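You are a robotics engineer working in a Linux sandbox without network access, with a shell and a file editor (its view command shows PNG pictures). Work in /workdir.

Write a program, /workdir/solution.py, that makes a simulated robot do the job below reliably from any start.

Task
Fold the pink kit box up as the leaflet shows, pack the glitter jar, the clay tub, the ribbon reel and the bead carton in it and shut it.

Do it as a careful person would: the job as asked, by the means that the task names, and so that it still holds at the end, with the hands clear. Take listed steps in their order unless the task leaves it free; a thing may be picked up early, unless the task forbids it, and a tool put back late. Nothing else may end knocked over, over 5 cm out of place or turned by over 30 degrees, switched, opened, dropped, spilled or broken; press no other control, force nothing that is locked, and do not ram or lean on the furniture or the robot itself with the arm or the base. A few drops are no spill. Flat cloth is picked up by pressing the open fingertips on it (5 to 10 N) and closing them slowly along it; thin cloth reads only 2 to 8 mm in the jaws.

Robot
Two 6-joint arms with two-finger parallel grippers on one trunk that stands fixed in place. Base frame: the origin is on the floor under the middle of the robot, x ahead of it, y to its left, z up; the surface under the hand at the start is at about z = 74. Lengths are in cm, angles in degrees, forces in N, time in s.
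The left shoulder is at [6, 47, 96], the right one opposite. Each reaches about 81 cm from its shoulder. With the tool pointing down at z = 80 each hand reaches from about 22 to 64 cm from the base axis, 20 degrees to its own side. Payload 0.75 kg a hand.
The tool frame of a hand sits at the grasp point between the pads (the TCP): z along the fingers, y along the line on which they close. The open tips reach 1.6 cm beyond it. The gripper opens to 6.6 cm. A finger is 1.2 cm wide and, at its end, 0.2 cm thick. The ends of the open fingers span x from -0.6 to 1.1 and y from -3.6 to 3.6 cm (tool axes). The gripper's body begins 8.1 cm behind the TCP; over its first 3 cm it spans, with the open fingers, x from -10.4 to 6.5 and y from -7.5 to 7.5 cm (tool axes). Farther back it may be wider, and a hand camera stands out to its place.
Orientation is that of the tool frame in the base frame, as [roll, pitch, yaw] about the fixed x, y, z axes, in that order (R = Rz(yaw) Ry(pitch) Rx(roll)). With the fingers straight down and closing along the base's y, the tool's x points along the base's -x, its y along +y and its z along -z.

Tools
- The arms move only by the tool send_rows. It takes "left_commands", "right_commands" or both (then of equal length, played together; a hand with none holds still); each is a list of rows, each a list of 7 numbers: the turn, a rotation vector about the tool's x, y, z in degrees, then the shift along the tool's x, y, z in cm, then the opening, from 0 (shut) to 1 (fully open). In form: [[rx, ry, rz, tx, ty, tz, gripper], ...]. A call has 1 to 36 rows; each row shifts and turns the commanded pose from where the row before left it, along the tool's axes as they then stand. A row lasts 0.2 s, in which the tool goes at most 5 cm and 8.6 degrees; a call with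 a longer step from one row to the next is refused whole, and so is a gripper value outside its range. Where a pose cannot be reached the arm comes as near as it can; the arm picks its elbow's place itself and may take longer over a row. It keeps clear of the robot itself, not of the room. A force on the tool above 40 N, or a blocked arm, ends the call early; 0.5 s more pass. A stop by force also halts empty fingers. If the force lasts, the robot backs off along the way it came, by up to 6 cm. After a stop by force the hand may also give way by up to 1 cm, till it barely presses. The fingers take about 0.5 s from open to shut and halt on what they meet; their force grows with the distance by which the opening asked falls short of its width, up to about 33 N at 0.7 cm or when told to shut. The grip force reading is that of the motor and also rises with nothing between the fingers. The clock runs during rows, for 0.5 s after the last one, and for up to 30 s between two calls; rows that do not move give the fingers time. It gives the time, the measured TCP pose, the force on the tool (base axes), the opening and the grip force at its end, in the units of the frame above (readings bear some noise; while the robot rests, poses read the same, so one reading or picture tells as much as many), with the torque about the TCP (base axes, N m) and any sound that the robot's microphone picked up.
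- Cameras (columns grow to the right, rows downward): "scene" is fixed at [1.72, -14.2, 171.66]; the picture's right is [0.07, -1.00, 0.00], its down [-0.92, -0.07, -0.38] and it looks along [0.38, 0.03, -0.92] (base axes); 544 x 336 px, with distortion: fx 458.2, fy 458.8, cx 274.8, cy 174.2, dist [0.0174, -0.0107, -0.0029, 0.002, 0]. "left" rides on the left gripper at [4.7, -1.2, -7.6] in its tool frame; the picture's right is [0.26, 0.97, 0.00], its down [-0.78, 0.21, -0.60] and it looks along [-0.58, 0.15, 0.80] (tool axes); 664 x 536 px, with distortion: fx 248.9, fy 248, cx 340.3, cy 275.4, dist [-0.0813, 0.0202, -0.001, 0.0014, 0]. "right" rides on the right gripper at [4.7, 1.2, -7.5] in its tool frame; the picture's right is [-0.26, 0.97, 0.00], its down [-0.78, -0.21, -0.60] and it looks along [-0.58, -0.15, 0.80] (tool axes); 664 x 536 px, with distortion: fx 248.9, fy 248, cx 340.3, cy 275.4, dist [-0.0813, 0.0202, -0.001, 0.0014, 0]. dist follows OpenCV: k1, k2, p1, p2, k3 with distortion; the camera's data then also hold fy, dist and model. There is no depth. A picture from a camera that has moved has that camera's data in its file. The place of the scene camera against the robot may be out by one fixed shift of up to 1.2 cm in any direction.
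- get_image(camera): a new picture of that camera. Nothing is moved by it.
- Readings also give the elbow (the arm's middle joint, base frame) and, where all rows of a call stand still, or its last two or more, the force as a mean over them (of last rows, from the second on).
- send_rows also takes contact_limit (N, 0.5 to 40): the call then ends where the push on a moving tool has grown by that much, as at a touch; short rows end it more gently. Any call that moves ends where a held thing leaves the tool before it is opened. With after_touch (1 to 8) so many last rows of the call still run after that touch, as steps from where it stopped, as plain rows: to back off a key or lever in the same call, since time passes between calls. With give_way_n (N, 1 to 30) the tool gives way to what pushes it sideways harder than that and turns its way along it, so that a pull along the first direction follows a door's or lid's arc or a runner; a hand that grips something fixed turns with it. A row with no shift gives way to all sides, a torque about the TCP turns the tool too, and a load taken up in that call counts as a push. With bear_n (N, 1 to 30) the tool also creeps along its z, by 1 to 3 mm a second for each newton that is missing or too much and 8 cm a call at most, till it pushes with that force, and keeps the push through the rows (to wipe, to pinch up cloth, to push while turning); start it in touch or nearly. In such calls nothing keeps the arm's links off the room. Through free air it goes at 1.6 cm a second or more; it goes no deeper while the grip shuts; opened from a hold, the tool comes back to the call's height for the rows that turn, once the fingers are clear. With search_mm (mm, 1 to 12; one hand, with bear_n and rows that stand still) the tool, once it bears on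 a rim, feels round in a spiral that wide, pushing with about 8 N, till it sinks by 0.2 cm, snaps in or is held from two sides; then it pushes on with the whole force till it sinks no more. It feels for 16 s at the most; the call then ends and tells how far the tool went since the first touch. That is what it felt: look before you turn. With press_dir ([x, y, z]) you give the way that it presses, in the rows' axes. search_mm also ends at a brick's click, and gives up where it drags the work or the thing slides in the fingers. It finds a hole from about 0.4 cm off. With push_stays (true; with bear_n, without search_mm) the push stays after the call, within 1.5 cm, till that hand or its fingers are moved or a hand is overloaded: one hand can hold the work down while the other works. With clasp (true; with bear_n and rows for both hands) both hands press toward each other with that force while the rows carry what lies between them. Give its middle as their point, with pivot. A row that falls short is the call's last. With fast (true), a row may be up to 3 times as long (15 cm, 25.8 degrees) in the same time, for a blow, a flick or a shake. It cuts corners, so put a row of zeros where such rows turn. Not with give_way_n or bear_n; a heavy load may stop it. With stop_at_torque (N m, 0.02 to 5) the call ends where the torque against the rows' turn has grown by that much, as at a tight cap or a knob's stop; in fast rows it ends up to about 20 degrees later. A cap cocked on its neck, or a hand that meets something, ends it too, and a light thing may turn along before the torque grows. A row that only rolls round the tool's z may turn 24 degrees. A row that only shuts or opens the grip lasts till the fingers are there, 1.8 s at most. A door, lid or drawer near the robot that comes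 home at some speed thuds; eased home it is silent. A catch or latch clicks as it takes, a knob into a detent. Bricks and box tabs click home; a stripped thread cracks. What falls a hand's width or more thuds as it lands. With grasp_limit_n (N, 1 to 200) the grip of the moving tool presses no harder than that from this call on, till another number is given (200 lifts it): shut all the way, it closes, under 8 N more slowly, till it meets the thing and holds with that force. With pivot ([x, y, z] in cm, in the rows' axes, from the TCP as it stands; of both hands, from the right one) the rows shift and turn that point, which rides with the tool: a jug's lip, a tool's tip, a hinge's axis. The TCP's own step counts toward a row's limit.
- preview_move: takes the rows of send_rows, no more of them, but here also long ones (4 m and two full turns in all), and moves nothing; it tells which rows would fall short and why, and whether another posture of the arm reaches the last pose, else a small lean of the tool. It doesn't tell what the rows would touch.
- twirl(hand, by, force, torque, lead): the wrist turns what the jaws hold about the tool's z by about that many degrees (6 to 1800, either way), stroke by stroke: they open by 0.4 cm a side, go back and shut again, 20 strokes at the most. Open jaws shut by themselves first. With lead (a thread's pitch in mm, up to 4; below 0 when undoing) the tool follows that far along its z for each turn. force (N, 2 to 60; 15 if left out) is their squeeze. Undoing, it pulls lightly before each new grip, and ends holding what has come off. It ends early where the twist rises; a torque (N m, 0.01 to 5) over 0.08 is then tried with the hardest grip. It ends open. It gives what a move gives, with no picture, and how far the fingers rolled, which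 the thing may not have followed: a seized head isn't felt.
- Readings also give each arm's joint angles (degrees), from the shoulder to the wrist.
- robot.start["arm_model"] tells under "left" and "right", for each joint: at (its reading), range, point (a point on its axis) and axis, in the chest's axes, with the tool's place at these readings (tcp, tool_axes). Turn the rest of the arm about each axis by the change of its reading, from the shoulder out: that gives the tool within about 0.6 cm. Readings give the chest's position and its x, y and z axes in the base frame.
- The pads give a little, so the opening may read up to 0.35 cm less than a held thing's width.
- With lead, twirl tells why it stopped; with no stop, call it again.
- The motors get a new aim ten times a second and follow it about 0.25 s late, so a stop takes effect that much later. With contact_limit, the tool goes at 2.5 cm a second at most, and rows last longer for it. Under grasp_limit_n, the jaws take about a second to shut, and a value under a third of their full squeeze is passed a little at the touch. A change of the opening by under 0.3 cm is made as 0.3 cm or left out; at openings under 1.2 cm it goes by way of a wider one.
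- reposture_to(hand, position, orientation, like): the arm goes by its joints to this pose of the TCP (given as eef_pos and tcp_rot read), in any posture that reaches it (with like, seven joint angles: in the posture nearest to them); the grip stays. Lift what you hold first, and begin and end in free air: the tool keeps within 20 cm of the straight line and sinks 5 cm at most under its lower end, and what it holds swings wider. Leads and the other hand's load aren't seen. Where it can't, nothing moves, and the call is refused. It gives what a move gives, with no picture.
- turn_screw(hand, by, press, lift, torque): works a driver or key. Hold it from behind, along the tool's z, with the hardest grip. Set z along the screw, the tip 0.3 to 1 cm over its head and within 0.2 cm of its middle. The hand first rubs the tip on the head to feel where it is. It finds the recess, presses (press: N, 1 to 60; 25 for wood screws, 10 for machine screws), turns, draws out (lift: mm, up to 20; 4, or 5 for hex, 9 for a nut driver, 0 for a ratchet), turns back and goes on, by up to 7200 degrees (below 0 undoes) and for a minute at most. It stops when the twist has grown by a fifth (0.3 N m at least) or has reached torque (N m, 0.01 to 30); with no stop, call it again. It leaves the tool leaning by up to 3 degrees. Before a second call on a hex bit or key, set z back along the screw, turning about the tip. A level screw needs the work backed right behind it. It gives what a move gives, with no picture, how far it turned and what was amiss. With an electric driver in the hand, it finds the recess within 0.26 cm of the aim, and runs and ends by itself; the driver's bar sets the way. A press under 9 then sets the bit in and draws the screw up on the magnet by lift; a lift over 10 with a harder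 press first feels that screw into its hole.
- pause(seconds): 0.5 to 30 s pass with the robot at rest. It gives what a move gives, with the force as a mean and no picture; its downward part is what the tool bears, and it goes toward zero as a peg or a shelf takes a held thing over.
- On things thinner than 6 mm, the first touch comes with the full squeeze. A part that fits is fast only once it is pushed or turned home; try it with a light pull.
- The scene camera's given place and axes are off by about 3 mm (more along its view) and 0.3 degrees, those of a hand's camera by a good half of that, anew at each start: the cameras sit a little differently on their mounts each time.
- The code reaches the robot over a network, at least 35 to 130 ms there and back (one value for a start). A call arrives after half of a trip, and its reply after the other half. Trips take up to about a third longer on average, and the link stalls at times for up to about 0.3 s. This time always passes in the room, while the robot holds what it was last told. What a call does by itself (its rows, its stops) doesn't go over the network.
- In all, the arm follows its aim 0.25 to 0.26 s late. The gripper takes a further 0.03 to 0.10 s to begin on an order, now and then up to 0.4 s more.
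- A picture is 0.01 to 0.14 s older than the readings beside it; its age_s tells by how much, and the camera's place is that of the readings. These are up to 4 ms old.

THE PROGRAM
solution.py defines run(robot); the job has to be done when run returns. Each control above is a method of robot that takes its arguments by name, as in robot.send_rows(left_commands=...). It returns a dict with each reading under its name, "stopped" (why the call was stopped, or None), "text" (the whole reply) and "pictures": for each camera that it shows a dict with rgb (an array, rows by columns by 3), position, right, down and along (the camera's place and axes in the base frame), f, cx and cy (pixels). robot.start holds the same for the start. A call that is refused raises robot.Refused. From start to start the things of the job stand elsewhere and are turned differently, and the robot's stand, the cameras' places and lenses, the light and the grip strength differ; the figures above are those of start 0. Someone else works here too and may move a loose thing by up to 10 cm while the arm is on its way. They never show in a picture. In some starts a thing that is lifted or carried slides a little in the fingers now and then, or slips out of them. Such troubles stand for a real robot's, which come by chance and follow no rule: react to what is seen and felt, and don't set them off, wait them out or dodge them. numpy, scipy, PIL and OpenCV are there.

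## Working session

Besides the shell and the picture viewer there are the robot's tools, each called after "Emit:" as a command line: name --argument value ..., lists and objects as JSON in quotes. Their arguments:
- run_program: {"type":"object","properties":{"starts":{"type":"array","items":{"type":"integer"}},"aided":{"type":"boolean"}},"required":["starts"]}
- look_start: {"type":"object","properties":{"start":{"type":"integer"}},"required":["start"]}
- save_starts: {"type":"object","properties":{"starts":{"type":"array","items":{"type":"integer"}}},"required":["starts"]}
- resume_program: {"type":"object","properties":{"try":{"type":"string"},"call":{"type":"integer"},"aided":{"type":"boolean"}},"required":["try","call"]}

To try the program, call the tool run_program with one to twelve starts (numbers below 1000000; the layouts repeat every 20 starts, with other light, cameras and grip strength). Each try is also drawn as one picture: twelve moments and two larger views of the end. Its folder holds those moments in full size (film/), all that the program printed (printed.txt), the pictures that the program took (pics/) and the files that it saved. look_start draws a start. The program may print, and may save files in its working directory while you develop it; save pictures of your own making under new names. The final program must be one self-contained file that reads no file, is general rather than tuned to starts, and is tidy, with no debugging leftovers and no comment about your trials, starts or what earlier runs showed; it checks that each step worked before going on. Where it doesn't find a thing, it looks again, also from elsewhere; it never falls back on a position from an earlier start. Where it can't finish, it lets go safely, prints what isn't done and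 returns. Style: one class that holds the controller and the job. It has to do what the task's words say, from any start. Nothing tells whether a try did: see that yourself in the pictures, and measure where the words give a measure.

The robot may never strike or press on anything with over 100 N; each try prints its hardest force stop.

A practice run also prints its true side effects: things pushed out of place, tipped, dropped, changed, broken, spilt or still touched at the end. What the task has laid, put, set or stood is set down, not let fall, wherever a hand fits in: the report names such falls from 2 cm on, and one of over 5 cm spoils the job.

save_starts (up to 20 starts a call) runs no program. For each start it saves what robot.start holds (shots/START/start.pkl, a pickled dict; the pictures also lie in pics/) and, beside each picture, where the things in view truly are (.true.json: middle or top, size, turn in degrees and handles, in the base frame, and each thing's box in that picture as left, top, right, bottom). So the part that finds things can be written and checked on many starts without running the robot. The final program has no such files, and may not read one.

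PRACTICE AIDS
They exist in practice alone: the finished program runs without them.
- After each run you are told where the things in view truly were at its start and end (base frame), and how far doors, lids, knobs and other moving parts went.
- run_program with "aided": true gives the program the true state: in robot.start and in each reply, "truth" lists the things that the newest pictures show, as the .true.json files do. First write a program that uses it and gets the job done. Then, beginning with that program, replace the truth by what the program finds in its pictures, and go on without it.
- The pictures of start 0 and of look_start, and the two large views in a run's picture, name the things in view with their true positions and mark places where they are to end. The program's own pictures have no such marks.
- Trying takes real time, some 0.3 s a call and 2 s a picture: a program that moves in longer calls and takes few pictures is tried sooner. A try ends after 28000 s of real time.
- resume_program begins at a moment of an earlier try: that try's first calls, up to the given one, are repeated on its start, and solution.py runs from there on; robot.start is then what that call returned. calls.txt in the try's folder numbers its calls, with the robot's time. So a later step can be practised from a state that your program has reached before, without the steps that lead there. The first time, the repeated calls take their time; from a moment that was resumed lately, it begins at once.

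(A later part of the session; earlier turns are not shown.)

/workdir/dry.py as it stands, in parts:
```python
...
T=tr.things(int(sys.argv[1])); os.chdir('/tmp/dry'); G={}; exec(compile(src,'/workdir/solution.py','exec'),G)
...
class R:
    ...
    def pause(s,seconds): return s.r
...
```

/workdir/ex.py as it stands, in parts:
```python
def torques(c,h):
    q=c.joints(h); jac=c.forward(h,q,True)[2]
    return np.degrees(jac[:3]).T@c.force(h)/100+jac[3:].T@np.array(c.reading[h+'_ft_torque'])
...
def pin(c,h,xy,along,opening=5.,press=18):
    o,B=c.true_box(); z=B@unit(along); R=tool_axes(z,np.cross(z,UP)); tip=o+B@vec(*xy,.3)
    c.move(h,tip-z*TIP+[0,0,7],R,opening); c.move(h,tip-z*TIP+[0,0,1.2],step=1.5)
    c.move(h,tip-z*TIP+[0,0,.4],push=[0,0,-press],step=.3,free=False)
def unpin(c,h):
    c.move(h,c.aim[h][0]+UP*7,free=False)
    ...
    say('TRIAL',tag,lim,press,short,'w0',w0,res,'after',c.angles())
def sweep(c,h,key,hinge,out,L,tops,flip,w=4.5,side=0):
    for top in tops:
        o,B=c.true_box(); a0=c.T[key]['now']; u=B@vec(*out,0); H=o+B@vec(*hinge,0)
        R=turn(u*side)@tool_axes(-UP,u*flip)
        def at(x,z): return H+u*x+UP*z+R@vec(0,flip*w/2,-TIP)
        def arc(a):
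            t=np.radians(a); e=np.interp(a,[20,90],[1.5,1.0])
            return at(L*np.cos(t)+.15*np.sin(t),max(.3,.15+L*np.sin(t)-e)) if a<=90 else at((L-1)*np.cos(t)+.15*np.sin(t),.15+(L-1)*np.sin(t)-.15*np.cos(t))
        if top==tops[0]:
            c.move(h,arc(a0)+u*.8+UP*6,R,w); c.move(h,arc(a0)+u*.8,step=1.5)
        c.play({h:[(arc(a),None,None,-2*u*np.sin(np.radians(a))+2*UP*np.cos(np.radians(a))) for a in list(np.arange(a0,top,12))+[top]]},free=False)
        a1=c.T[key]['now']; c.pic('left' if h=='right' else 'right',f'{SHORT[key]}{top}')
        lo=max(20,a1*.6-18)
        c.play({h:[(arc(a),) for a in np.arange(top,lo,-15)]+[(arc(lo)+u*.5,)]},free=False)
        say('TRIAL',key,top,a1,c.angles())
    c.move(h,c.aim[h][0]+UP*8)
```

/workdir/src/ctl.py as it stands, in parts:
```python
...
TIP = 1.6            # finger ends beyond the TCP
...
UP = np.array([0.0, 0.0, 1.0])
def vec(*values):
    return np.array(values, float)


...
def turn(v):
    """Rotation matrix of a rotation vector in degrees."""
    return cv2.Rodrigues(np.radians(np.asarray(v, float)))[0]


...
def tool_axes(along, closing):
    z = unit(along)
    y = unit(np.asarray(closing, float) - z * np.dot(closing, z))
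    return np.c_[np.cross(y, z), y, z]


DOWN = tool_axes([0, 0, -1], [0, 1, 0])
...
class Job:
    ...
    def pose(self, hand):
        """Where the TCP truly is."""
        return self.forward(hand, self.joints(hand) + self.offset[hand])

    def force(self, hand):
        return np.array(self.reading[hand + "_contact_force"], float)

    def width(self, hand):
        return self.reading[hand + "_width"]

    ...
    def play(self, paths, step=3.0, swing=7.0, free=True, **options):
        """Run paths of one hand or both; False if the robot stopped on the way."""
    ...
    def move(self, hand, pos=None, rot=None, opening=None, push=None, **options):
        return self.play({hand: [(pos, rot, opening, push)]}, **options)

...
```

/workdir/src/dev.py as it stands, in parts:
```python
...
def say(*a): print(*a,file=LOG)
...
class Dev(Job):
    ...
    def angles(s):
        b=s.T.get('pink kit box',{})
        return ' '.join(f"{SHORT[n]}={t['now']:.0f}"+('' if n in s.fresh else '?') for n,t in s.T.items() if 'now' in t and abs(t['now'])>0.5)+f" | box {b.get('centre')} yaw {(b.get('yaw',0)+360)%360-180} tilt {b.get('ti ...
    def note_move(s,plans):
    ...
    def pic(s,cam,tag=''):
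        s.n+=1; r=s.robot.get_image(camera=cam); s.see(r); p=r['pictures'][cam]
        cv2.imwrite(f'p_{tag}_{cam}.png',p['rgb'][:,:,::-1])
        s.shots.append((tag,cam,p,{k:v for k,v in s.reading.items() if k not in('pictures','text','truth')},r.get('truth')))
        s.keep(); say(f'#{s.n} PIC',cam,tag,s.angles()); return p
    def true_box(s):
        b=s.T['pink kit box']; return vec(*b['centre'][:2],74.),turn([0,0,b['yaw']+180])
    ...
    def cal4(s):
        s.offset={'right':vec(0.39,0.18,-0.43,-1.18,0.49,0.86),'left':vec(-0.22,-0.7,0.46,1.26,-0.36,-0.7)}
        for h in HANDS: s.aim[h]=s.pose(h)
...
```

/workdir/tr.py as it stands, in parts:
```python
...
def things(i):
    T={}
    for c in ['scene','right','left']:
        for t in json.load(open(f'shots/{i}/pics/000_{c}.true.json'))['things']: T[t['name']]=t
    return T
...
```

```bash
cd /workdir; cat >> ex.py <<'E'
def slow(c,h,edge,out,L,lim,ths,key,press=12,a0=-3,inset=6.2,flip=1,tag='',short=0.5,side=0):
    o,B=c.true_box(); u=B@vec(*out,0); ax=np.cross(u,UP); e=o+B@vec(*edge,0)
    base=e-u*inset; d=inset-L
    def at(z,ang,w):
        R=turn(ax*ang)@turn(u*side)@tool_axes(-UP,u*flip)
        return base+UP*z+R@vec(0,flip*w/2,-TIP),R,w
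    P=[0,0,-press]
    def rep(th):
        p,R=c.pose(h); w=c.width(h); o,B=c.true_box(); H=o+B@vec(*edge,0)-u*L
        a=p+R@vec(0,flip*w/2,TIP)-H; b=p+R@vec(0,-flip*w/2,TIP)-H; t=c.T[key]['now']
        say(f'TRIAL  cmd {th} got {t:.1f} edge z {L*np.sin(np.radians(t)):.2f} tip {a@u:.2f} {a[2]:.2f} slip {a[2]-L*np.sin(np.radians(t)):.2f} inner {b@u:.2f} {b[2]:.2f} w {w} N {c.reading[h+"_finger_force"]} Fz {c.force(h)[2]} t {c.reading["clock"]}')
    c.move(h,*at(4,a0,6.6)); c.move(h,*at(.8,a0,6.6),step=1)
    c.move(h,*at(.3,a0,6.6),push=P,free=False,step=.3)
    c.move(h,*at(.3,a0,inset)[:2],inset-short,push=P,free=False,grasp_limit_n=lim,step=.1); rep(0)
    for th in ths:
        t=np.radians(th); x,z=d+L*np.cos(t),L*np.sin(t); w=np.hypot(x,z); ang=np.degrees(np.arctan2(z-.3,x))
        c.move(h,*at(.3,ang,w)[:2],inset-short,P,free=False); rep(th)
        if th>8 and c.T[key]['now']<2: break
    p,R=c.aim[h]
    c.play({h:[(p+UP*0.8+u*.3,R,c.grip[h]),(p+UP*1.0+u*.3,R,6.6),(p+UP*5+u*2,tool_axes(-UP,u*flip))]},free=False)
    say('TRIAL',tag,lim,press,short,'after',c.angles())
E
cat > e.py <<'E'
def exp(c):
    c.cal4(); c.move('left',[30,25,95],DOWN); c.move('right',[25,-48,100],DOWN); c.pic('scene','s')
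    for lim,press,ths in ((4,20,[2,4,6,6,6,6,8,10,12,14,16,18,20,24,28,32,36,40]),(10,22,[2,4,6,6,6,6,8,10,12,14,16,18,20,24,28,32,36,40]),(2,20,[3,6,9,12,15,18,21,25,30,35,40])):
        slow(c,'right',(13.16,-2),(1,0),4.5,lim,ths,'left side',press=press,flip=-1,tag='side',short=1.0)
        if c.T['left side']['now']>10: break
    slow(c,'right',(10.8,-12.53),(0,-1),5.15,4,[3,6,9,12,15,20,25,30,35,40],'left back ear',press=14,flip=-1,tag='ear',short=1.,side=8)
    if c.T['left side']['now']>10:
        pin(c,'left',(-3,1),(0,-1,-.9))
        sweep(c,'right','left side',(8.65,-1),(1,0),4.5,(110,130,150,165),-1)
        unpin(c,'left')
    elif c.T['left back ear']['now']>10:
        pin(c,'left',(1,1),(0,-1,-.9))
        sweep(c,'right','left back ear',(10.8,-7.35),(0,-1),5.15,(90,110,130,150,165),-1,w=3)
        unpin(c,'left')
E
./mk; python3 dry.py 4;  python3 dry.py 4 5
```

```text
dry ok
dry ok
```

Emit:
run_program --starts '[4]' --aided true

```text
start 4: the program ran to its end; ended at 100 s after 82 calls; force stops 0; side effects: none; picture: runs/015_start4/film.png
truly, at the start (base frame, cm): pink kit box middle [35.5, -13.9, 74.1], turned -180.0 degrees; glitter jar middle [39.1, 19.3, 76.5], turned -94.0 degrees; pink kit box inside top [35.5, -14.1, 74.3], turned -180.0 degrees; clay tub middle [38.5, 11.3, 76.4], turned -94.0 degrees; ribbon reel middle [29.1, 20.0, 75.9], turned -94.0 degrees; bead carton middle [28.5, 12.1, 76.0], turned -94.0 degrees; kit goods board middle [33.8, 15.7, 74.4], turned -94.0 degrees; pink kit box right side middle [24.6, -14.0, 74.1], turned to 0.0 degrees (shut 90.0, open 0.0); pink kit box right front ear middle [24.5, -3.8, 74.1], turned to -0.0 degrees (shut 90.0, open 0.0); pink kit box front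 wall middle [35.4, -4.0, 74.1], turned to -0.0 degrees (shut 90.0, open 0.0); pink kit box inner wall middle [35.4, 1.2, 74.1], turned to 0.0 degrees (shut 90.0, open 0.0); pink kit box wall top middle [35.4, -1.4, 74.1], turned to -0.0 degrees (shut 90.0, open 0.0); pink kit box right back ear middle [24.6, -23.8, 74.1], turned to 0.0 degrees (shut 90.0, open 0.0); pink kit box back wall middle [35.5, -23.8, 74.1], turned to -0.0 degrees (shut 90.0, open 0.0); pink kit box left side middle [46.4, -13.8, 74.1], turned to 0.0 degrees (shut 90.0, open 0.0); pink kit box left front ear middle [46.3, -3.6, 74.1], turned to -0.0 degrees (shut 90.0, open 0.0)
truly, at the end (base frame, cm): pink kit box middle [35.0, -13.2, 74.2], turned -180.0 degrees; glitter jar middle [39.1, 19.3, 76.5], turned -94.0 degrees; pink kit box inside top [35.0, -13.4, 74.3], turned -180.0 degrees; clay tub middle [38.5, 11.3, 76.4], turned -94.0 degrees; ribbon reel middle [29.1, 20.0, 75.9], turned -94.0 degrees; bead carton middle [28.5, 12.1, 76.0], turned -94.0 degrees; pink kit box front wall middle [35.0, -3.3, 74.2], turned to 0.0 degrees (shut 90.0, open 0.0); pink kit box left back ear middle [46.0, -20.5, 76.7], turned to 88.8 degrees (shut 90.0, open 0.0); pink kit box left side middle [45.9, -13.2, 74.2], turned to 0.0 degrees (shut 90.0, open 0.0); pink kit box wall top middle [34.9, -0.7, 74.2], turned to -0.0 degrees (shut 90.0, open 0.0); pink kit box back wall middle [35.1, -23.2, 74.2], turned to -0.0 degrees (shut 90.0, open 0.0); pink kit box right side middle [24.1, -13.3, 74.2], turned to 0.0 degrees (shut 90.0, open 0.0); pink kit box left front ear middle [45.9, -3.0, 74.2], turned to 0.1 degrees (shut 90.0, open 0.0); pink kit box inner wall middle [34.9, 1.8, 74.2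], turned to -0.0 degrees (shut 90.0, open 0.0); pink kit box right front ear middle [24.1, -3.1, 74.2], turned to 0.0 degrees (shut 90.0, open 0.0); pink kit box left lid wing middle [45.1, -32.8, 74.2], turned to 0.0 degrees (shut 90.0, open 0.0)
truly, parts that move: pink kit box right side turns from 90 (shut) to 0 (open) degrees: 0 at the start, 0 to 0 on the way, 0 at the end; pink kit box right front ear turns from 90 (shut) to 0 (open) degrees: -0 at the start, -0 to -0 on the way, 0 at the end; pink kit box front wall turns from 90 (shut) to 0 (open) degrees: -0 at the start, -0 to -0 on the way, 0 at the end; pink kit box inner wall turns from 90 (shut) to 0 (open) degrees: 0 at the start, 0 to 0 on the way, -0 at the end; pink kit box wall top turns from 90 (shut) to 0 (open) degrees: -0 at the start, -0 to -0 on the way, -0 at the end; pink kit box right back ear turns from 90 (shut) to 0 (open) degrees: 0 at the start, 0 to 0 on the way, 0 at the end; pink kit box back wall turns from 90 (shut) to 0 (open) degrees: -0 at the start, -0 to -0 on the way, -0 at the end; pink kit box left side turns from 90 (shut) to 0 (open) degrees: 0 at the start, 0 to 14.8 on the way, 0 at the end
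```

```bash
cd /workdir; grep TRIAL runs/015*/log.txt | cut -c6-260 | sed 's/tilt 0//' 
```

```text
  cmd 0 got 0.0 edge z 0.00 tip 4.55 -0.01 slip -0.01 inner -1.71 0.27 w 6.27 N 2.7 Fz 15.9 t 12.0
  cmd 2 got 2.3 edge z 0.18 tip 4.47 0.19 slip 0.01 inner -1.75 0.30 w 6.22 N 3.6 Fz 15.4 t 13.3
  cmd 4 got 3.6 edge z 0.28 tip 4.48 0.29 slip 0.01 inner -1.74 0.29 w 6.22 N 4.2 Fz 16.7 t 14.1
  cmd 6 got 5.7 edge z 0.45 tip 4.44 0.44 slip -0.01 inner -1.74 0.28 w 6.19 N 4.1 Fz 15.3 t 14.9
  cmd 6 got 5.8 edge z 0.45 tip 4.42 0.45 slip -0.00 inner -1.77 0.28 w 6.19 N 3.6 Fz 14.8 t 15.8
  cmd 6 got 5.5 edge z 0.43 tip 4.44 0.44 slip 0.01 inner -1.75 0.29 w 6.19 N 3.3 Fz 11.0 t 16.6
  cmd 6 got 5.0 edge z 0.39 tip 4.41 0.41 slip 0.01 inner -1.78 0.29 w 6.19 N 3.2 Fz 14.6 t 17.4
  cmd 8 got 6.9 edge z 0.54 tip 4.41 0.56 slip 0.02 inner -1.77 0.29 w 6.19 N 3.3 Fz 16.6 t 18.2
  cmd 10 got 8.4 edge z 0.66 tip 4.41 0.73 slip 0.07 inner -1.76 0.31 w 6.19 N 3.2 Fz 16.1 t 19.2
  cmd 12 got 0.0 edge z 0.00 tip 3.43 0.72 slip 0.72 inner -1.70 0.28 w 5.15 N 0.8 Fz 18.1 t 20.5
 side 4 20 1.0 after  | box [35.5, -13.9, 74.2] yaw 0.0 
  cmd 0 got 0.3 edge z 0.02 tip 4.49 0.01 slip -0.01 inner -1.41 0.28 w 5.91 N 9.5 Fz 16.7 t 26.6
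  cmd 2 got 2.1 edge z 0.16 tip 4.47 0.17 slip 0.00 inner -1.43 0.29 w 5.91 N 10.1 Fz 15.8 t 27.4
  cmd 4 got 4.2 edge z 0.33 tip 4.44 0.32 slip -0.01 inner -1.44 0.29 w 5.88 N 9.0 Fz 16.2 t 28.2
  cmd 6 got 5.4 edge z 0.42 tip 4.46 0.41 slip -0.02 inner -1.42 0.28 w 5.88 N 9.6 Fz 15.5 t 29.0
  cmd 6 got 5.4 edge z 0.42 tip 4.46 0.41 slip -0.02 inner -1.42 0.28 w 5.88 N 9.2 Fz 15.8 t 29.8
  cmd 6 got 5.4 edge z 0.42 tip 4.45 0.41 slip -0.02 inner -1.43 0.28 w 5.88 N 9.4 Fz 15.3 t 30.6
  cmd 6 got 5.4 edge z 0.42 tip 4.44 0.41 slip -0.02 inner -1.44 0.28 w 5.88 N 9.3 Fz 15.9 t 31.4
  cmd 8 got 7.1 edge z 0.56 tip 4.40 0.57 slip 0.01 inner -1.41 0.29 w 5.82 N 9.4 Fz 15.8 t 32.7
  cmd 10 got 8.5 edge z 0.67 tip 4.49 0.67 slip 0.01 inner -1.32 0.30 w 5.82 N 9.2 Fz 16.0 t 33.4
  cmd 12 got 10.2 edge z 0.80 tip 4.40 0.81 slip 0.01 inner -1.31 0.28 w 5.74 N 9.6 Fz 16.5 t 34.7
  cmd 14 got 11.6 edge z 0.90 tip 4.38 0.92 slip 0.01 inner -1.33 0.28 w 5.74 N 8.3 Fz 13.8 t 35.5
  cmd 16 got 13.0 edge z 1.01 tip 4.37 1.06 slip 0.05 inner -1.32 0.31 w 5.74 N 8.5 Fz 14.6 t 36.3
  cmd 18 got 14.8 edge z 1.15 tip 4.27 1.20 slip 0.05 inner -1.36 0.31 w 5.71 N 8.0 Fz 15.3 t 37.1
  cmd 20 got 0.1 edge z 0.01 tip 4.09 1.26 slip 1.25 inner -1.21 0.31 w 5.38 N 0.0 Fz 14.9 t 38.1
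 side 10 22 1.0 after  | box [35.0, -14.0, 74.2] yaw -1.0 
  cmd 0 got 0.1 edge z 0.01 tip 4.42 -0.00 slip -0.01 inner -1.31 0.28 w 5.74 N 0.8 Fz 16.3 t 43.6
  cmd 3 got 2.7 edge z 0.21 tip 4.44 0.19 slip -0.03 inner -1.27 0.28 w 5.71 N 3.7 Fz 15.2 t 44.9
  cmd 6 got 5.6 edge z 0.44 tip 4.40 0.43 slip -0.01 inner -1.31 0.30 w 5.71 N 3.1 Fz 15.2 t 45.7
  cmd 9 got 8.1 edge z 0.63 tip 4.38 0.63 slip -0.01 inner -1.33 0.30 w 5.71 N 3.0 Fz 12.7 t 46.5
  cmd 12 got 10.3 edge z 0.80 tip 4.38 0.84 slip 0.03 inner -1.27 0.31 w 5.68 N 2.8 Fz 14.2 t 47.2
  cmd 15 got 0.0 edge z 0.00 tip 3.89 0.94 slip 0.94 inner -1.19 0.31 w 5.12 N 0.0 Fz 14.1 t 48.6
 side 2 20 1.0 after  | box [34.7, -14.1, 74.2] yaw -2.0 
  cmd 0 got 0.0 edge z 0.00 tip 5.56 0.09 slip 0.09 inner -0.59 0.36 w 6.16 N 3.1 Fz 24.2 t 56.7
  cmd 3 got 1.4 edge z 0.13 tip 5.19 0.37 slip 0.24 inner -0.60 0.37 w 5.8 N 3.7 Fz 19.3 t 58.0
  cmd 6 got 4.0 edge z 0.36 tip 5.18 0.63 slip 0.27 inner -0.62 0.40 w 5.8 N 4.0 Fz 19.0 t 58.8
  cmd 9 got 6.5 edge z 0.58 tip 5.15 0.82 slip 0.24 inner -0.63 0.37 w 5.8 N 3.6 Fz 19.6 t 59.8
  cmd 12 got 9.2 edge z 0.82 tip 5.10 1.07 slip 0.25 inner -0.63 0.39 w 5.77 N 3.5 Fz 20.3 t 60.5
  cmd 15 got 12.0 edge z 1.07 tip 5.06 1.35 slip 0.28 inner -0.63 0.40 w 5.77 N 3.0 Fz 20.1 t 61.3
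  cmd 20 got 16.5 edge z 1.46 tip 4.97 1.71 slip 0.24 inner -0.58 0.39 w 5.71 N 3.6 Fz 21.3 t 62.7
  cmd 25 got 20.4 edge z 1.80 tip 4.87 2.06 slip 0.26 inner -0.59 0.41 w 5.71 N 2.6 Fz 21.1 t 63.5
  cmd 30 got 25.0 edge z 2.18 tip 4.70 2.45 slip 0.27 inner -0.61 0.42 w 5.68 N 2.2 Fz 20.4 t 64.2
  cmd 35 got 29.6 edge z 2.54 tip 4.28 2.80 slip 0.26 inner -0.81 0.41 w 5.63 N 2.8 Fz 22.0 t 65.5
  cmd 40 got 33.9 edge z 2.87 tip 4.16 3.13 slip 0.25 inner -0.74 0.42 w 5.6 N 1.6 Fz 21.9 t 66.3
 ear 4 14 1.0 after LBE=11 | box [35.0, -13.9, 74.2] yaw -2.0 
 left back ear 90 96.2 LBE=47 | box [35.2, -13.6, 74.1] yaw 0.0 
 left back ear 110 119.4 LBE=60 | box [35.2, -13.6, 74.1] yaw 0.0 
 left back ear 130 137.8 LBE=70 | box [35.2, -13.6, 74.1] yaw 0.0 
 left back ear 150 156.0 LBE=81 | box [35.2, -13.6, 74.1] yaw 0.0 
 left back ear 165 169.3 LBE=90 | box [35.2, -13.6, 74.1] yaw 0.0 
```

```bash
cd /workdir; python3 - <<'E'
s=open('ex.py').read()
s=s.replace("inset=6.2,flip=1,tag='',short=0.5,side=0):\n    o,B=c.true_box(); u=B@vec(*out,0); ax=np.cross(u,UP); e=o+B@vec(*edge,0)\n    base=e-u*inset; d=inset-L\n    def at(z,ang,w):\n        R=turn(ax*ang)@turn(u*side)@tool_axes(-UP,u*flip)\n        return base+UP*z+R@vec(0,flip*w/2,-TIP),R,w\n    P=[0,0,-press]\n    def rep","inset=6.2,flip=1,tag='',short=0.5,side=0,inward=0):\n    o,B=c.true_box(); u=B@vec(*out,0); ax=np.cross(u,UP); e=o+B@vec(*edge,0)\n    base=e-u*inset; d=inset-L\n    def at(z,ang,w):\n        R=turn(ax*ang)@turn(u*side)@tool_axes(-UP,u*flip)\n        return base+UP*z+R@vec(0,flip*w/2,-TIP),R,w\n    P=[0,0,-press]\n    def rep")
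s=s.replace("    c.move(h,*at(.3,a0,inset)[:2],inset-short,push=P,free=False,grasp_limit_n=lim,step=.1); rep(0)","    P=P-u*inward\n    c.move(h,*at(.3,a0,inset)[:2],inset-short,push=P,free=False,grasp_limit_n=lim,step=.1); rep(0)")
s=s.replace("def sweep(c,h,key,hinge,out,L,tops,flip,w=4.5,side=0):\n    for top in tops:","def sweep(c,h,key,hinge,out,L,tops,flip,w=4.5,side=0):\n    first=True\n    for top in tops:\n        top,hold=top if type(top)==tuple else (top,0)")
s=s.replace("        if top==tops[0]:\n","        if first:\n            first=False\n")
s=s.replace("        a1=c.T[key]['now']; c.pic(","        if hold: c.reading=c.robot.pause(seconds=hold); c.note_move({h:0})\n        a1=c.T[key]['now']; tq=torques(c,h)[0]/(c.pose(h)[0][1]+47)*100; c.pic(")
s=s.replace("say('TRIAL',key,top,a1,c.angles())","say('TRIAL',key,top,hold,a1,'Fx',round(tq,1),c.angles())")
open('ex.py','w').write(s)
E
cat > e.py <<'E'
def exp(c):
    c.cal4(); c.move('left',[30,25,95],DOWN); c.move('right',[25,-48,100],DOWN); c.pic('scene','s')
    for lim,press,inw in ((13,25,4),(18,27,6)):
        slow(c,'right',(13.16,-2),(1,0),4.5,lim,[4,8,12,15,18,21,24,27,30,35,40,45],'left side',press=press,flip=-1,tag='side',short=1.4,inward=inw)
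        if c.T['left side']['now']>10: break
    if c.T['left side']['now']>10:
        pin(c,'left',(-3,1),(0,-1,-.9))
        sweep(c,'right','left side',(8.65,-1),(1,0),4.5,(90,(90,5),(90,20),130,150,(150,10),170),-1)
        unpin(c,'left')
    else:
        slow(c,'right',(10.8,-12.53),(0,-1),5.15,4,[3,6,9,12,15,20,25,30,35,40],'left back ear',press=14,flip=-1,tag='ear',short=1.,side=8)
        pin(c,'left',(1,1),(0,-1,-.9))
        sweep(c,'right','left back ear',(10.8,-7.35),(0,-1),5.15,(90,90,(90,5),(90,20),130,(130,10)),-1,w=3)
        unpin(c,'left')
E
./mk; python3 dry.py 4;  python3 dry.py 4 5
```

```text
dry ok
dry ok
```

Emit:
run_program --starts '[4]' --aided true

```text
start 4: the program ran to its end; ended at 113 s after 63 calls; force stops 0; side effects: none; picture: runs/016_start4/film.png
truly, at the start (base frame, cm): pink kit box middle [35.5, -13.9, 74.1], turned -180.0 degrees; glitter jar middle [39.1, 19.3, 76.5], turned -94.0 degrees; pink kit box inside top [35.5, -14.1, 74.3], turned -180.0 degrees; clay tub middle [38.5, 11.3, 76.4], turned -94.0 degrees; ribbon reel middle [29.1, 20.0, 75.9], turned -94.0 degrees; bead carton middle [28.5, 12.1, 76.0], turned -94.0 degrees; kit goods board middle [33.8, 15.7, 74.4], turned -94.0 degrees; pink kit box right side middle [24.6, -14.0, 74.1], turned to 0.0 degrees (shut 90.0, open 0.0); pink kit box right front ear middle [24.5, -3.8, 74.1], turned to -0.0 degrees (shut 90.0, open 0.0); pink kit box front wall middle [35.4, -4.0, 74.1], turned to -0.0 degrees (shut 90.0, open 0.0); pink kit box inner wall middle [35.4, 1.2, 74.1], turned to 0.0 degrees (shut 90.0, open 0.0); pink kit box wall top middle [35.4, -1.4, 74.1], turned to -0.0 degrees (shut 90.0, open 0.0); pink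 kit box right back ear middle [24.6, -23.8, 74.1], turned to 0.0 degrees (shut 90.0, open 0.0); pink kit box back wall middle [35.5, -23.8, 74.1], turned to -0.0 degrees (shut 90.0, open 0.0); pink kit box left side middle [46.4, -13.8, 74.1], turned to 0.0 degrees (shut 90.0, open 0.0); pink kit box left front ear middle [46.3, -3.6, 74.1], turned to -0.0 degrees (shut 90.0, open 0.0)
truly, at the end (base frame, cm): pink kit box middle [31.3, -13.6, 74.1], turned 172.0 degrees; glitter jar middle [39.1, 19.3, 76.5], turned -94.0 degrees; pink kit box inside top [31.2, -13.7, 74.3], turned 172.0 degrees; clay tub middle [38.5, 11.3, 76.4], turned -94.0 degrees; ribbon reel middle [29.1, 20.0, 75.9], turned -94.0 degrees; bead carton middle [28.5, 12.1, 76.0], turned -94.0 degrees; pink kit box front wall middle [32.7, -3.7, 74.2], turned to 0.1 degrees (shut 90.0, open 0.0); pink kit box left side middle [40.0, -14.9, 76.4], turned to 84.3 degrees (shut 90.0, open 0.0); pink kit box right side middle [20.5, -12.0, 74.2], turned to 0.0 degrees (shut 90.0, open 0.0); pink kit box wall top middle [33.1, -1.2, 74.2], turned to -0.0 degrees (shut 90.0, open 0.0); pink kit box right front ear middle [22.0, -1.9, 74.2], turned to 0.0 degrees (shut 90.0, open 0.0); pink kit box left back ear middle [38.9, -24.7, 76.4], turned to -6.0 degrees (shut 90.0, open 0.0); pink kit box inner wall middle [33.5, 1.3, 74.2], turned to -0.0 degrees (shut 90.0, open 0.0); pink kit box left front ear middle [41.8, -4.9, 76.4], turned to -6.0 degrees (shut 90.0, open 0.0); pink kit box back wall middle [29.8, -23.4, 74.2], turned to 0.0 degrees (shut 90.0, open 0.0); pink kit box right back ear middle [19.0, -21.7, 74.2], turned to 0.0 degrees (shut 90.0, open 0.0)
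truly, parts that move: pink kit box right side turns from 90 (shut) to 0 (open) degrees: 0 at the start, 0 to 0 on the way, 0 at the end; pink kit box right front ear turns from 90 (shut) to 0 (open) degrees: -0 at the start, -0 to -0 on the way, 0 at the end; pink kit box front wall turns from 90 (shut) to 0 (open) degrees: -0 at the start, -0 to 0.1 on the way, 0.1 at the end; pink kit box inner wall turns from 90 (shut) to 0 (open) degrees: 0 at the start, 0 to 0 on the way, -0 at the end; pink kit box wall top turns from 90 (shut) to 0 (open) degrees: -0 at the start, -0 to -0 on the way, -0 at the end; pink kit box right back ear turns from 90 (shut) to 0 (open) degrees: 0 at the start, 0 to 0 on the way, 0 at the end; pink kit box back wall turns from 90 (shut) to 0 (open) degrees: -0 at the start, -0 to -0 on the way, 0 at the end; pink kit box left side turns from 90 (shut) to 0 (open) degrees: 0 at the start, 0 to 142.7 on the way, 84.3 at the end
```

```bash
cd /workdir; grep TRIAL runs/016*/log.txt | cut -c6-260 | sed 's/tilt 0//' 
```

```text
  cmd 0 got -0.0 edge z -0.00 tip 4.43 -0.00 slip -0.00 inner -1.58 0.28 w 6.02 N 8.5 Fz 19.4 t 12.1
  cmd 4 got 2.2 edge z 0.17 tip 4.50 0.18 slip 0.01 inner -1.21 0.28 w 5.71 N 12.9 Fz 21.6 t 13.0
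  cmd 8 got 5.3 edge z 0.42 tip 4.47 0.41 slip -0.00 inner -1.24 0.27 w 5.71 N 11.9 Fz 19.3 t 13.8
  cmd 12 got 8.8 edge z 0.69 tip 4.40 0.69 slip -0.00 inner -1.27 0.28 w 5.68 N 11.2 Fz 20.6 t 14.6
  cmd 15 got 10.4 edge z 0.81 tip 4.44 0.88 slip 0.07 inner -1.13 0.29 w 5.6 N 12.0 Fz 21.9 t 15.9
  cmd 18 got 12.8 edge z 1.00 tip 4.36 1.07 slip 0.08 inner -1.16 0.32 w 5.57 N 12.3 Fz 19.1 t 16.7
  cmd 21 got 15.7 edge z 1.22 tip 4.31 1.28 slip 0.06 inner -1.14 0.30 w 5.54 N 10.7 Fz 20.2 t 17.5
  cmd 24 got 1.6 edge z 0.13 tip 3.89 1.34 slip 1.21 inner -1.07 0.30 w 5.07 N 0.1 Fz 21.2 t 18.2
 side 13 25 1.4 after LS=2 | box [34.6, -13.8, 74.2] yaw -2.0 
  cmd 0 got 1.6 edge z 0.13 tip 4.44 0.00 slip -0.13 inner -0.81 0.29 w 5.26 N 8.9 Fz 24.2 t 24.5
  cmd 4 got 2.9 edge z 0.23 tip 4.46 0.12 slip -0.11 inner -0.41 0.28 w 4.87 N 4.1 Fz 23.3 t 25.3
  cmd 8 got 5.5 edge z 0.43 tip 4.44 0.32 slip -0.11 inner -0.43 0.28 w 4.87 N 3.0 Fz 23.2 t 26.1
  cmd 12 got 8.3 edge z 0.65 tip 4.46 0.55 slip -0.10 inner -0.37 0.29 w 4.84 N 3.2 Fz 22.5 t 26.9
  cmd 15 got 10.1 edge z 0.79 tip 4.40 0.67 slip -0.12 inner -0.42 0.27 w 4.84 N 2.9 Fz 22.4 t 27.7
  cmd 18 got 12.7 edge z 0.99 tip 4.38 0.89 slip -0.10 inner -0.40 0.29 w 4.82 N 2.4 Fz 24.4 t 28.4
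  cmd 21 got 14.8 edge z 1.15 tip 4.36 1.04 slip -0.11 inner -0.40 0.29 w 4.82 N 1.9 Fz 23.7 t 29.3
  cmd 24 got 17.2 edge z 1.33 tip 4.32 1.25 slip -0.08 inner -0.41 0.30 w 4.82 N 1.8 Fz 24.9 t 30.1
  cmd 27 got 19.5 edge z 1.50 tip 4.33 1.40 slip -0.10 inner -0.33 0.29 w 4.79 N 1.1 Fz 24.7 t 31.0
  cmd 30 got 21.7 edge z 1.66 tip 4.23 1.60 slip -0.06 inner -0.38 0.32 w 4.79 N 0.8 Fz 23.2 t 31.9
  cmd 35 got 25.6 edge z 1.94 tip 4.14 1.88 slip -0.06 inner -0.35 0.31 w 4.76 N 0.2 Fz 25.9 t 32.7
  cmd 40 got 29.6 edge z 2.22 tip 3.97 2.20 slip -0.02 inner -0.36 0.33 w 4.73 N 0.1 Fz 26.3 t 33.5
  cmd 45 got 32.2 edge z 2.40 tip 3.95 2.50 slip 0.10 inner -0.23 0.38 w 4.7 N 0.0 Fz 27.3 t 34.3
 side 18 27 1.4 after LS=10 | box [32.5, -13.3, 74.2] yaw -4.0 
 left side 90 0 64.6 Fx -8.8 LS=26 | box [31.7, -13.6, 74.1] yaw -6.0 
 left side 90 5 101.0 Fx -2.9 LS=46 | box [31.4, -13.8, 74.1] yaw -8.0 
 left side 90 20 105.4 Fx -2.9 LS=45 | box [31.4, -13.8, 74.1] yaw -8.0 
 left side 130 0 133.7 Fx -3.1 LS=70 | box [31.4, -13.8, 74.1] yaw -8.0 
 left side 150 0 137.8 Fx -4.1 LS=75 LFE=-1 LBE=-1 | box [31.4, -13.8, 74.1] yaw -8.0 
 left side 150 10 140.8 Fx -4.0 LS=84 LBE=-1 | box [31.4, -13.8, 74.1] yaw -8.0 
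 left side 170 0 142.7 Fx -5.0 LS=84 LFE=-6 LBE=-6 | box [31.4, -13.8, 74.1] yaw -8.0 
```

```bash
cd /workdir; cat > t5.py <<'E'
import tr,numpy as np,cv2,geo
ims=[]
for i in range(20):
    T=tr.things(i); im=np.full((330,400,3),255,np.uint8); s=4
    P=lambda x,y:(int((38-y)*s),int((80-x)*s))
    def poly(pts,c): cv2.polylines(im,[np.array([P(*p) for p in pts])],True,c,1)
    def rot(a): a=np.radians(a); return np.array([[np.cos(a),-np.sin(a)],[np.sin(a),np.cos(a)]])
    for x in range(0,81,10): cv2.line(im,P(x,40),P(x,-70),(230,230,230))
    for y in range(-60,40,10): cv2.line(im,P(0,y),P(80,y),(230,230,230) if y else (150,150,150))
    b=T['pink kit box']; H=[h for h in geo.HALF if h]; H=np.array(H+[(-x,y) for x,y in H[::-1]])
    poly(H@rot(b['yaw']+180).T+b['centre'][:2],(200,0,200))
    out=[i,b['centre'][:2],(b['yaw']+360)%360-180]
    for n in ('kit goods board','glitter jar','clay tub','ribbon reel','bead carton','leaflet'):
        if n not in T: continue
        t=T[n]; q=np.array([[1,1],[1,-1],[-1,-1],[-1,1]])*np.array(t['size'][:2])/2@rot(t['yaw']).T+t['centre'][:2]
        poly(q,(0,100,0))
        if n=='kit goods board': out.append(np.round(q[np.argsort(q[:,1])[:2]],1).tolist())
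        if n=='leaflet': out.append((t['centre'],t['size'],t['yaw'],t.get('tilt')))
    cv2.line(im,P(18,40),P(18,-70),(0,0,0)); cv2.putText(im,str(i),(5,20),0,.7,(0,0,255),2); ims.append(im); print(*out)
cv2.imwrite('v/a.png',cv2.resize(np.vstack([np.hstack(ims[k:k+5]) for k in range(0,20,5)]),None,fx=.75,fy=.75,interpolation=cv2.INTER_AREA))
E
python3 t5.py; ./lg 016 44 60 | grep -v PIC | cut -c1-30,100-220
```

```text
0 [42.1, -18.5] 10.0 [[29.0, 0.6], [48.7, 4.1]]
1 [34.8, -16.7] -19.0 [[24.9, 8.3], [44.8, 9.3]] ([62.7, -14.5, 87.3], [42.0, 19.3, 26.5], -96.0, 0)
2 [34.2, -12.4] -7.0
3 [33.4, -11.8] -36.0 [[42.9, 5.9], [23.5, 10.8]]
4 [35.5, -13.9] 0.0 [[43.2, 6.5], [23.2, 7.9]]
5 [32.9, -11.6] 19.0
6 [33.5, -14.7] 13.0
7 [34.6, -15.2] -28.0 [[26.2, 4.8], [46.0, 7.6]]
8 [37.3, -12.8] 11.0 [[44.0, 6.1], [24.1, 8.2]]
9 [33.4, -12.2] -21.0 [[41.7, 5.5], [23.3, 13.3]]
10 [44.7, -21.9] 7.0 [[33.8, -3.5], [53.7, -1.0]]
11 [35.1, -15.4] -4.0 [[23.9, 7.7], [43.9, 8.1]]
12 [32.2, -11.7] -30.0
13 [32.2, -17.2] 8.0 [[26.3, 4.6], [46.1, 7.4]]
14 [32.9, -11.7] -16.0 [[24.7, 9.7], [44.7, 10.1]]
15 [35.8, -15.7] 0.0 [[43.4, 9.5], [23.4, 10.9]]
16 [36.3, -17.8] -17.0 [[25.2, 7.4], [45.1, 9.9]]
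17 [36.7, -11.3] -8.0 [[41.5, 7.7], [22.4, 13.6]]
18 [30.8, -17.2] -24.0 [[24.8, 6.8], [44.7, 9.3]]
19 [30.1, -13.4] -7.0 [[23.4, 7.6], [43.4, 8.3]]
#44 t=58.7 r at [46.31 -15.93 0.0 ||LS=46 | box [31.4 -13.8 74.1] yaw -8.0 tilt 0
TRIAL left side 90 5 101.0 Fx 
#45 t=60.3 r at [41.8 -15.82 70 ||LS=106 | box [31.4 -13.8 74.1] yaw -8.0 tilt 0
#46 t=80.9 r at [41.74 -15.91 0.1 ||LS=105 | box [31.4 -13.8 74.1] yaw -8.0 tilt 0
#48 t=82.4 r at [45.96 -16.66 .0 ||LS=45 | box [31.4 -13.8 74.1] yaw -8.0 tilt 0
TRIAL left side 90 20 105.4 Fx
#49 t=84.8 r at [39.99 -16.02 0.0 ||LS=134 | box [31.4 -13.8 74.1] yaw -8.0 tilt 0
#51 t=86.7 r at [44.64 -16.52 0.0 ||LS=70 | box [31.4 -13.8 74.1] yaw -8.0 tilt 0
TRIAL left side 130 0 133.7 Fx
#52 t=88.9 r at [39.87 -16.17 0.3 ||LS=138 LFE=-5 LBE=-5 | box [31.4 -13.8 74.1] yaw -8.0 tilt 0
#54 t=91.0 r at [44.25 -16.59 0.1 ||LS=75 LFE=-1 LBE=-1 | box [31.4 -13.8 74.1] yaw -8.0 tilt 0
TRIAL left side 150 0 137.8 Fx
#55 t=93.1 r at [39.86 -16.19 0.1 ||LS=138 LFE=-7 LBE=-7 | box [31.4 -13.8 74.1] yaw -8.0 tilt 0
#56 t=103.7 r at [39.75 -16.170.0 ||LS=141 LFE=-13 LBE=-13 | box [31.4 -13.8 74.1] yaw -8.0 tilt 0
#58 t=105.8 r at [44.18 -16.58 0.0 ||LS=84 LBE=-1 | box [31.4 -13.8 74.1] yaw -8.0 tilt 0
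TRIAL left side 150 10 140.8 F
#59 t=108.2 r at [39.98 -16.049 0.0 ||LS=143 LFE=-16 LBE=-16 | box [31.4 -13.8 74.1] yaw -8.0 tilt 0
```

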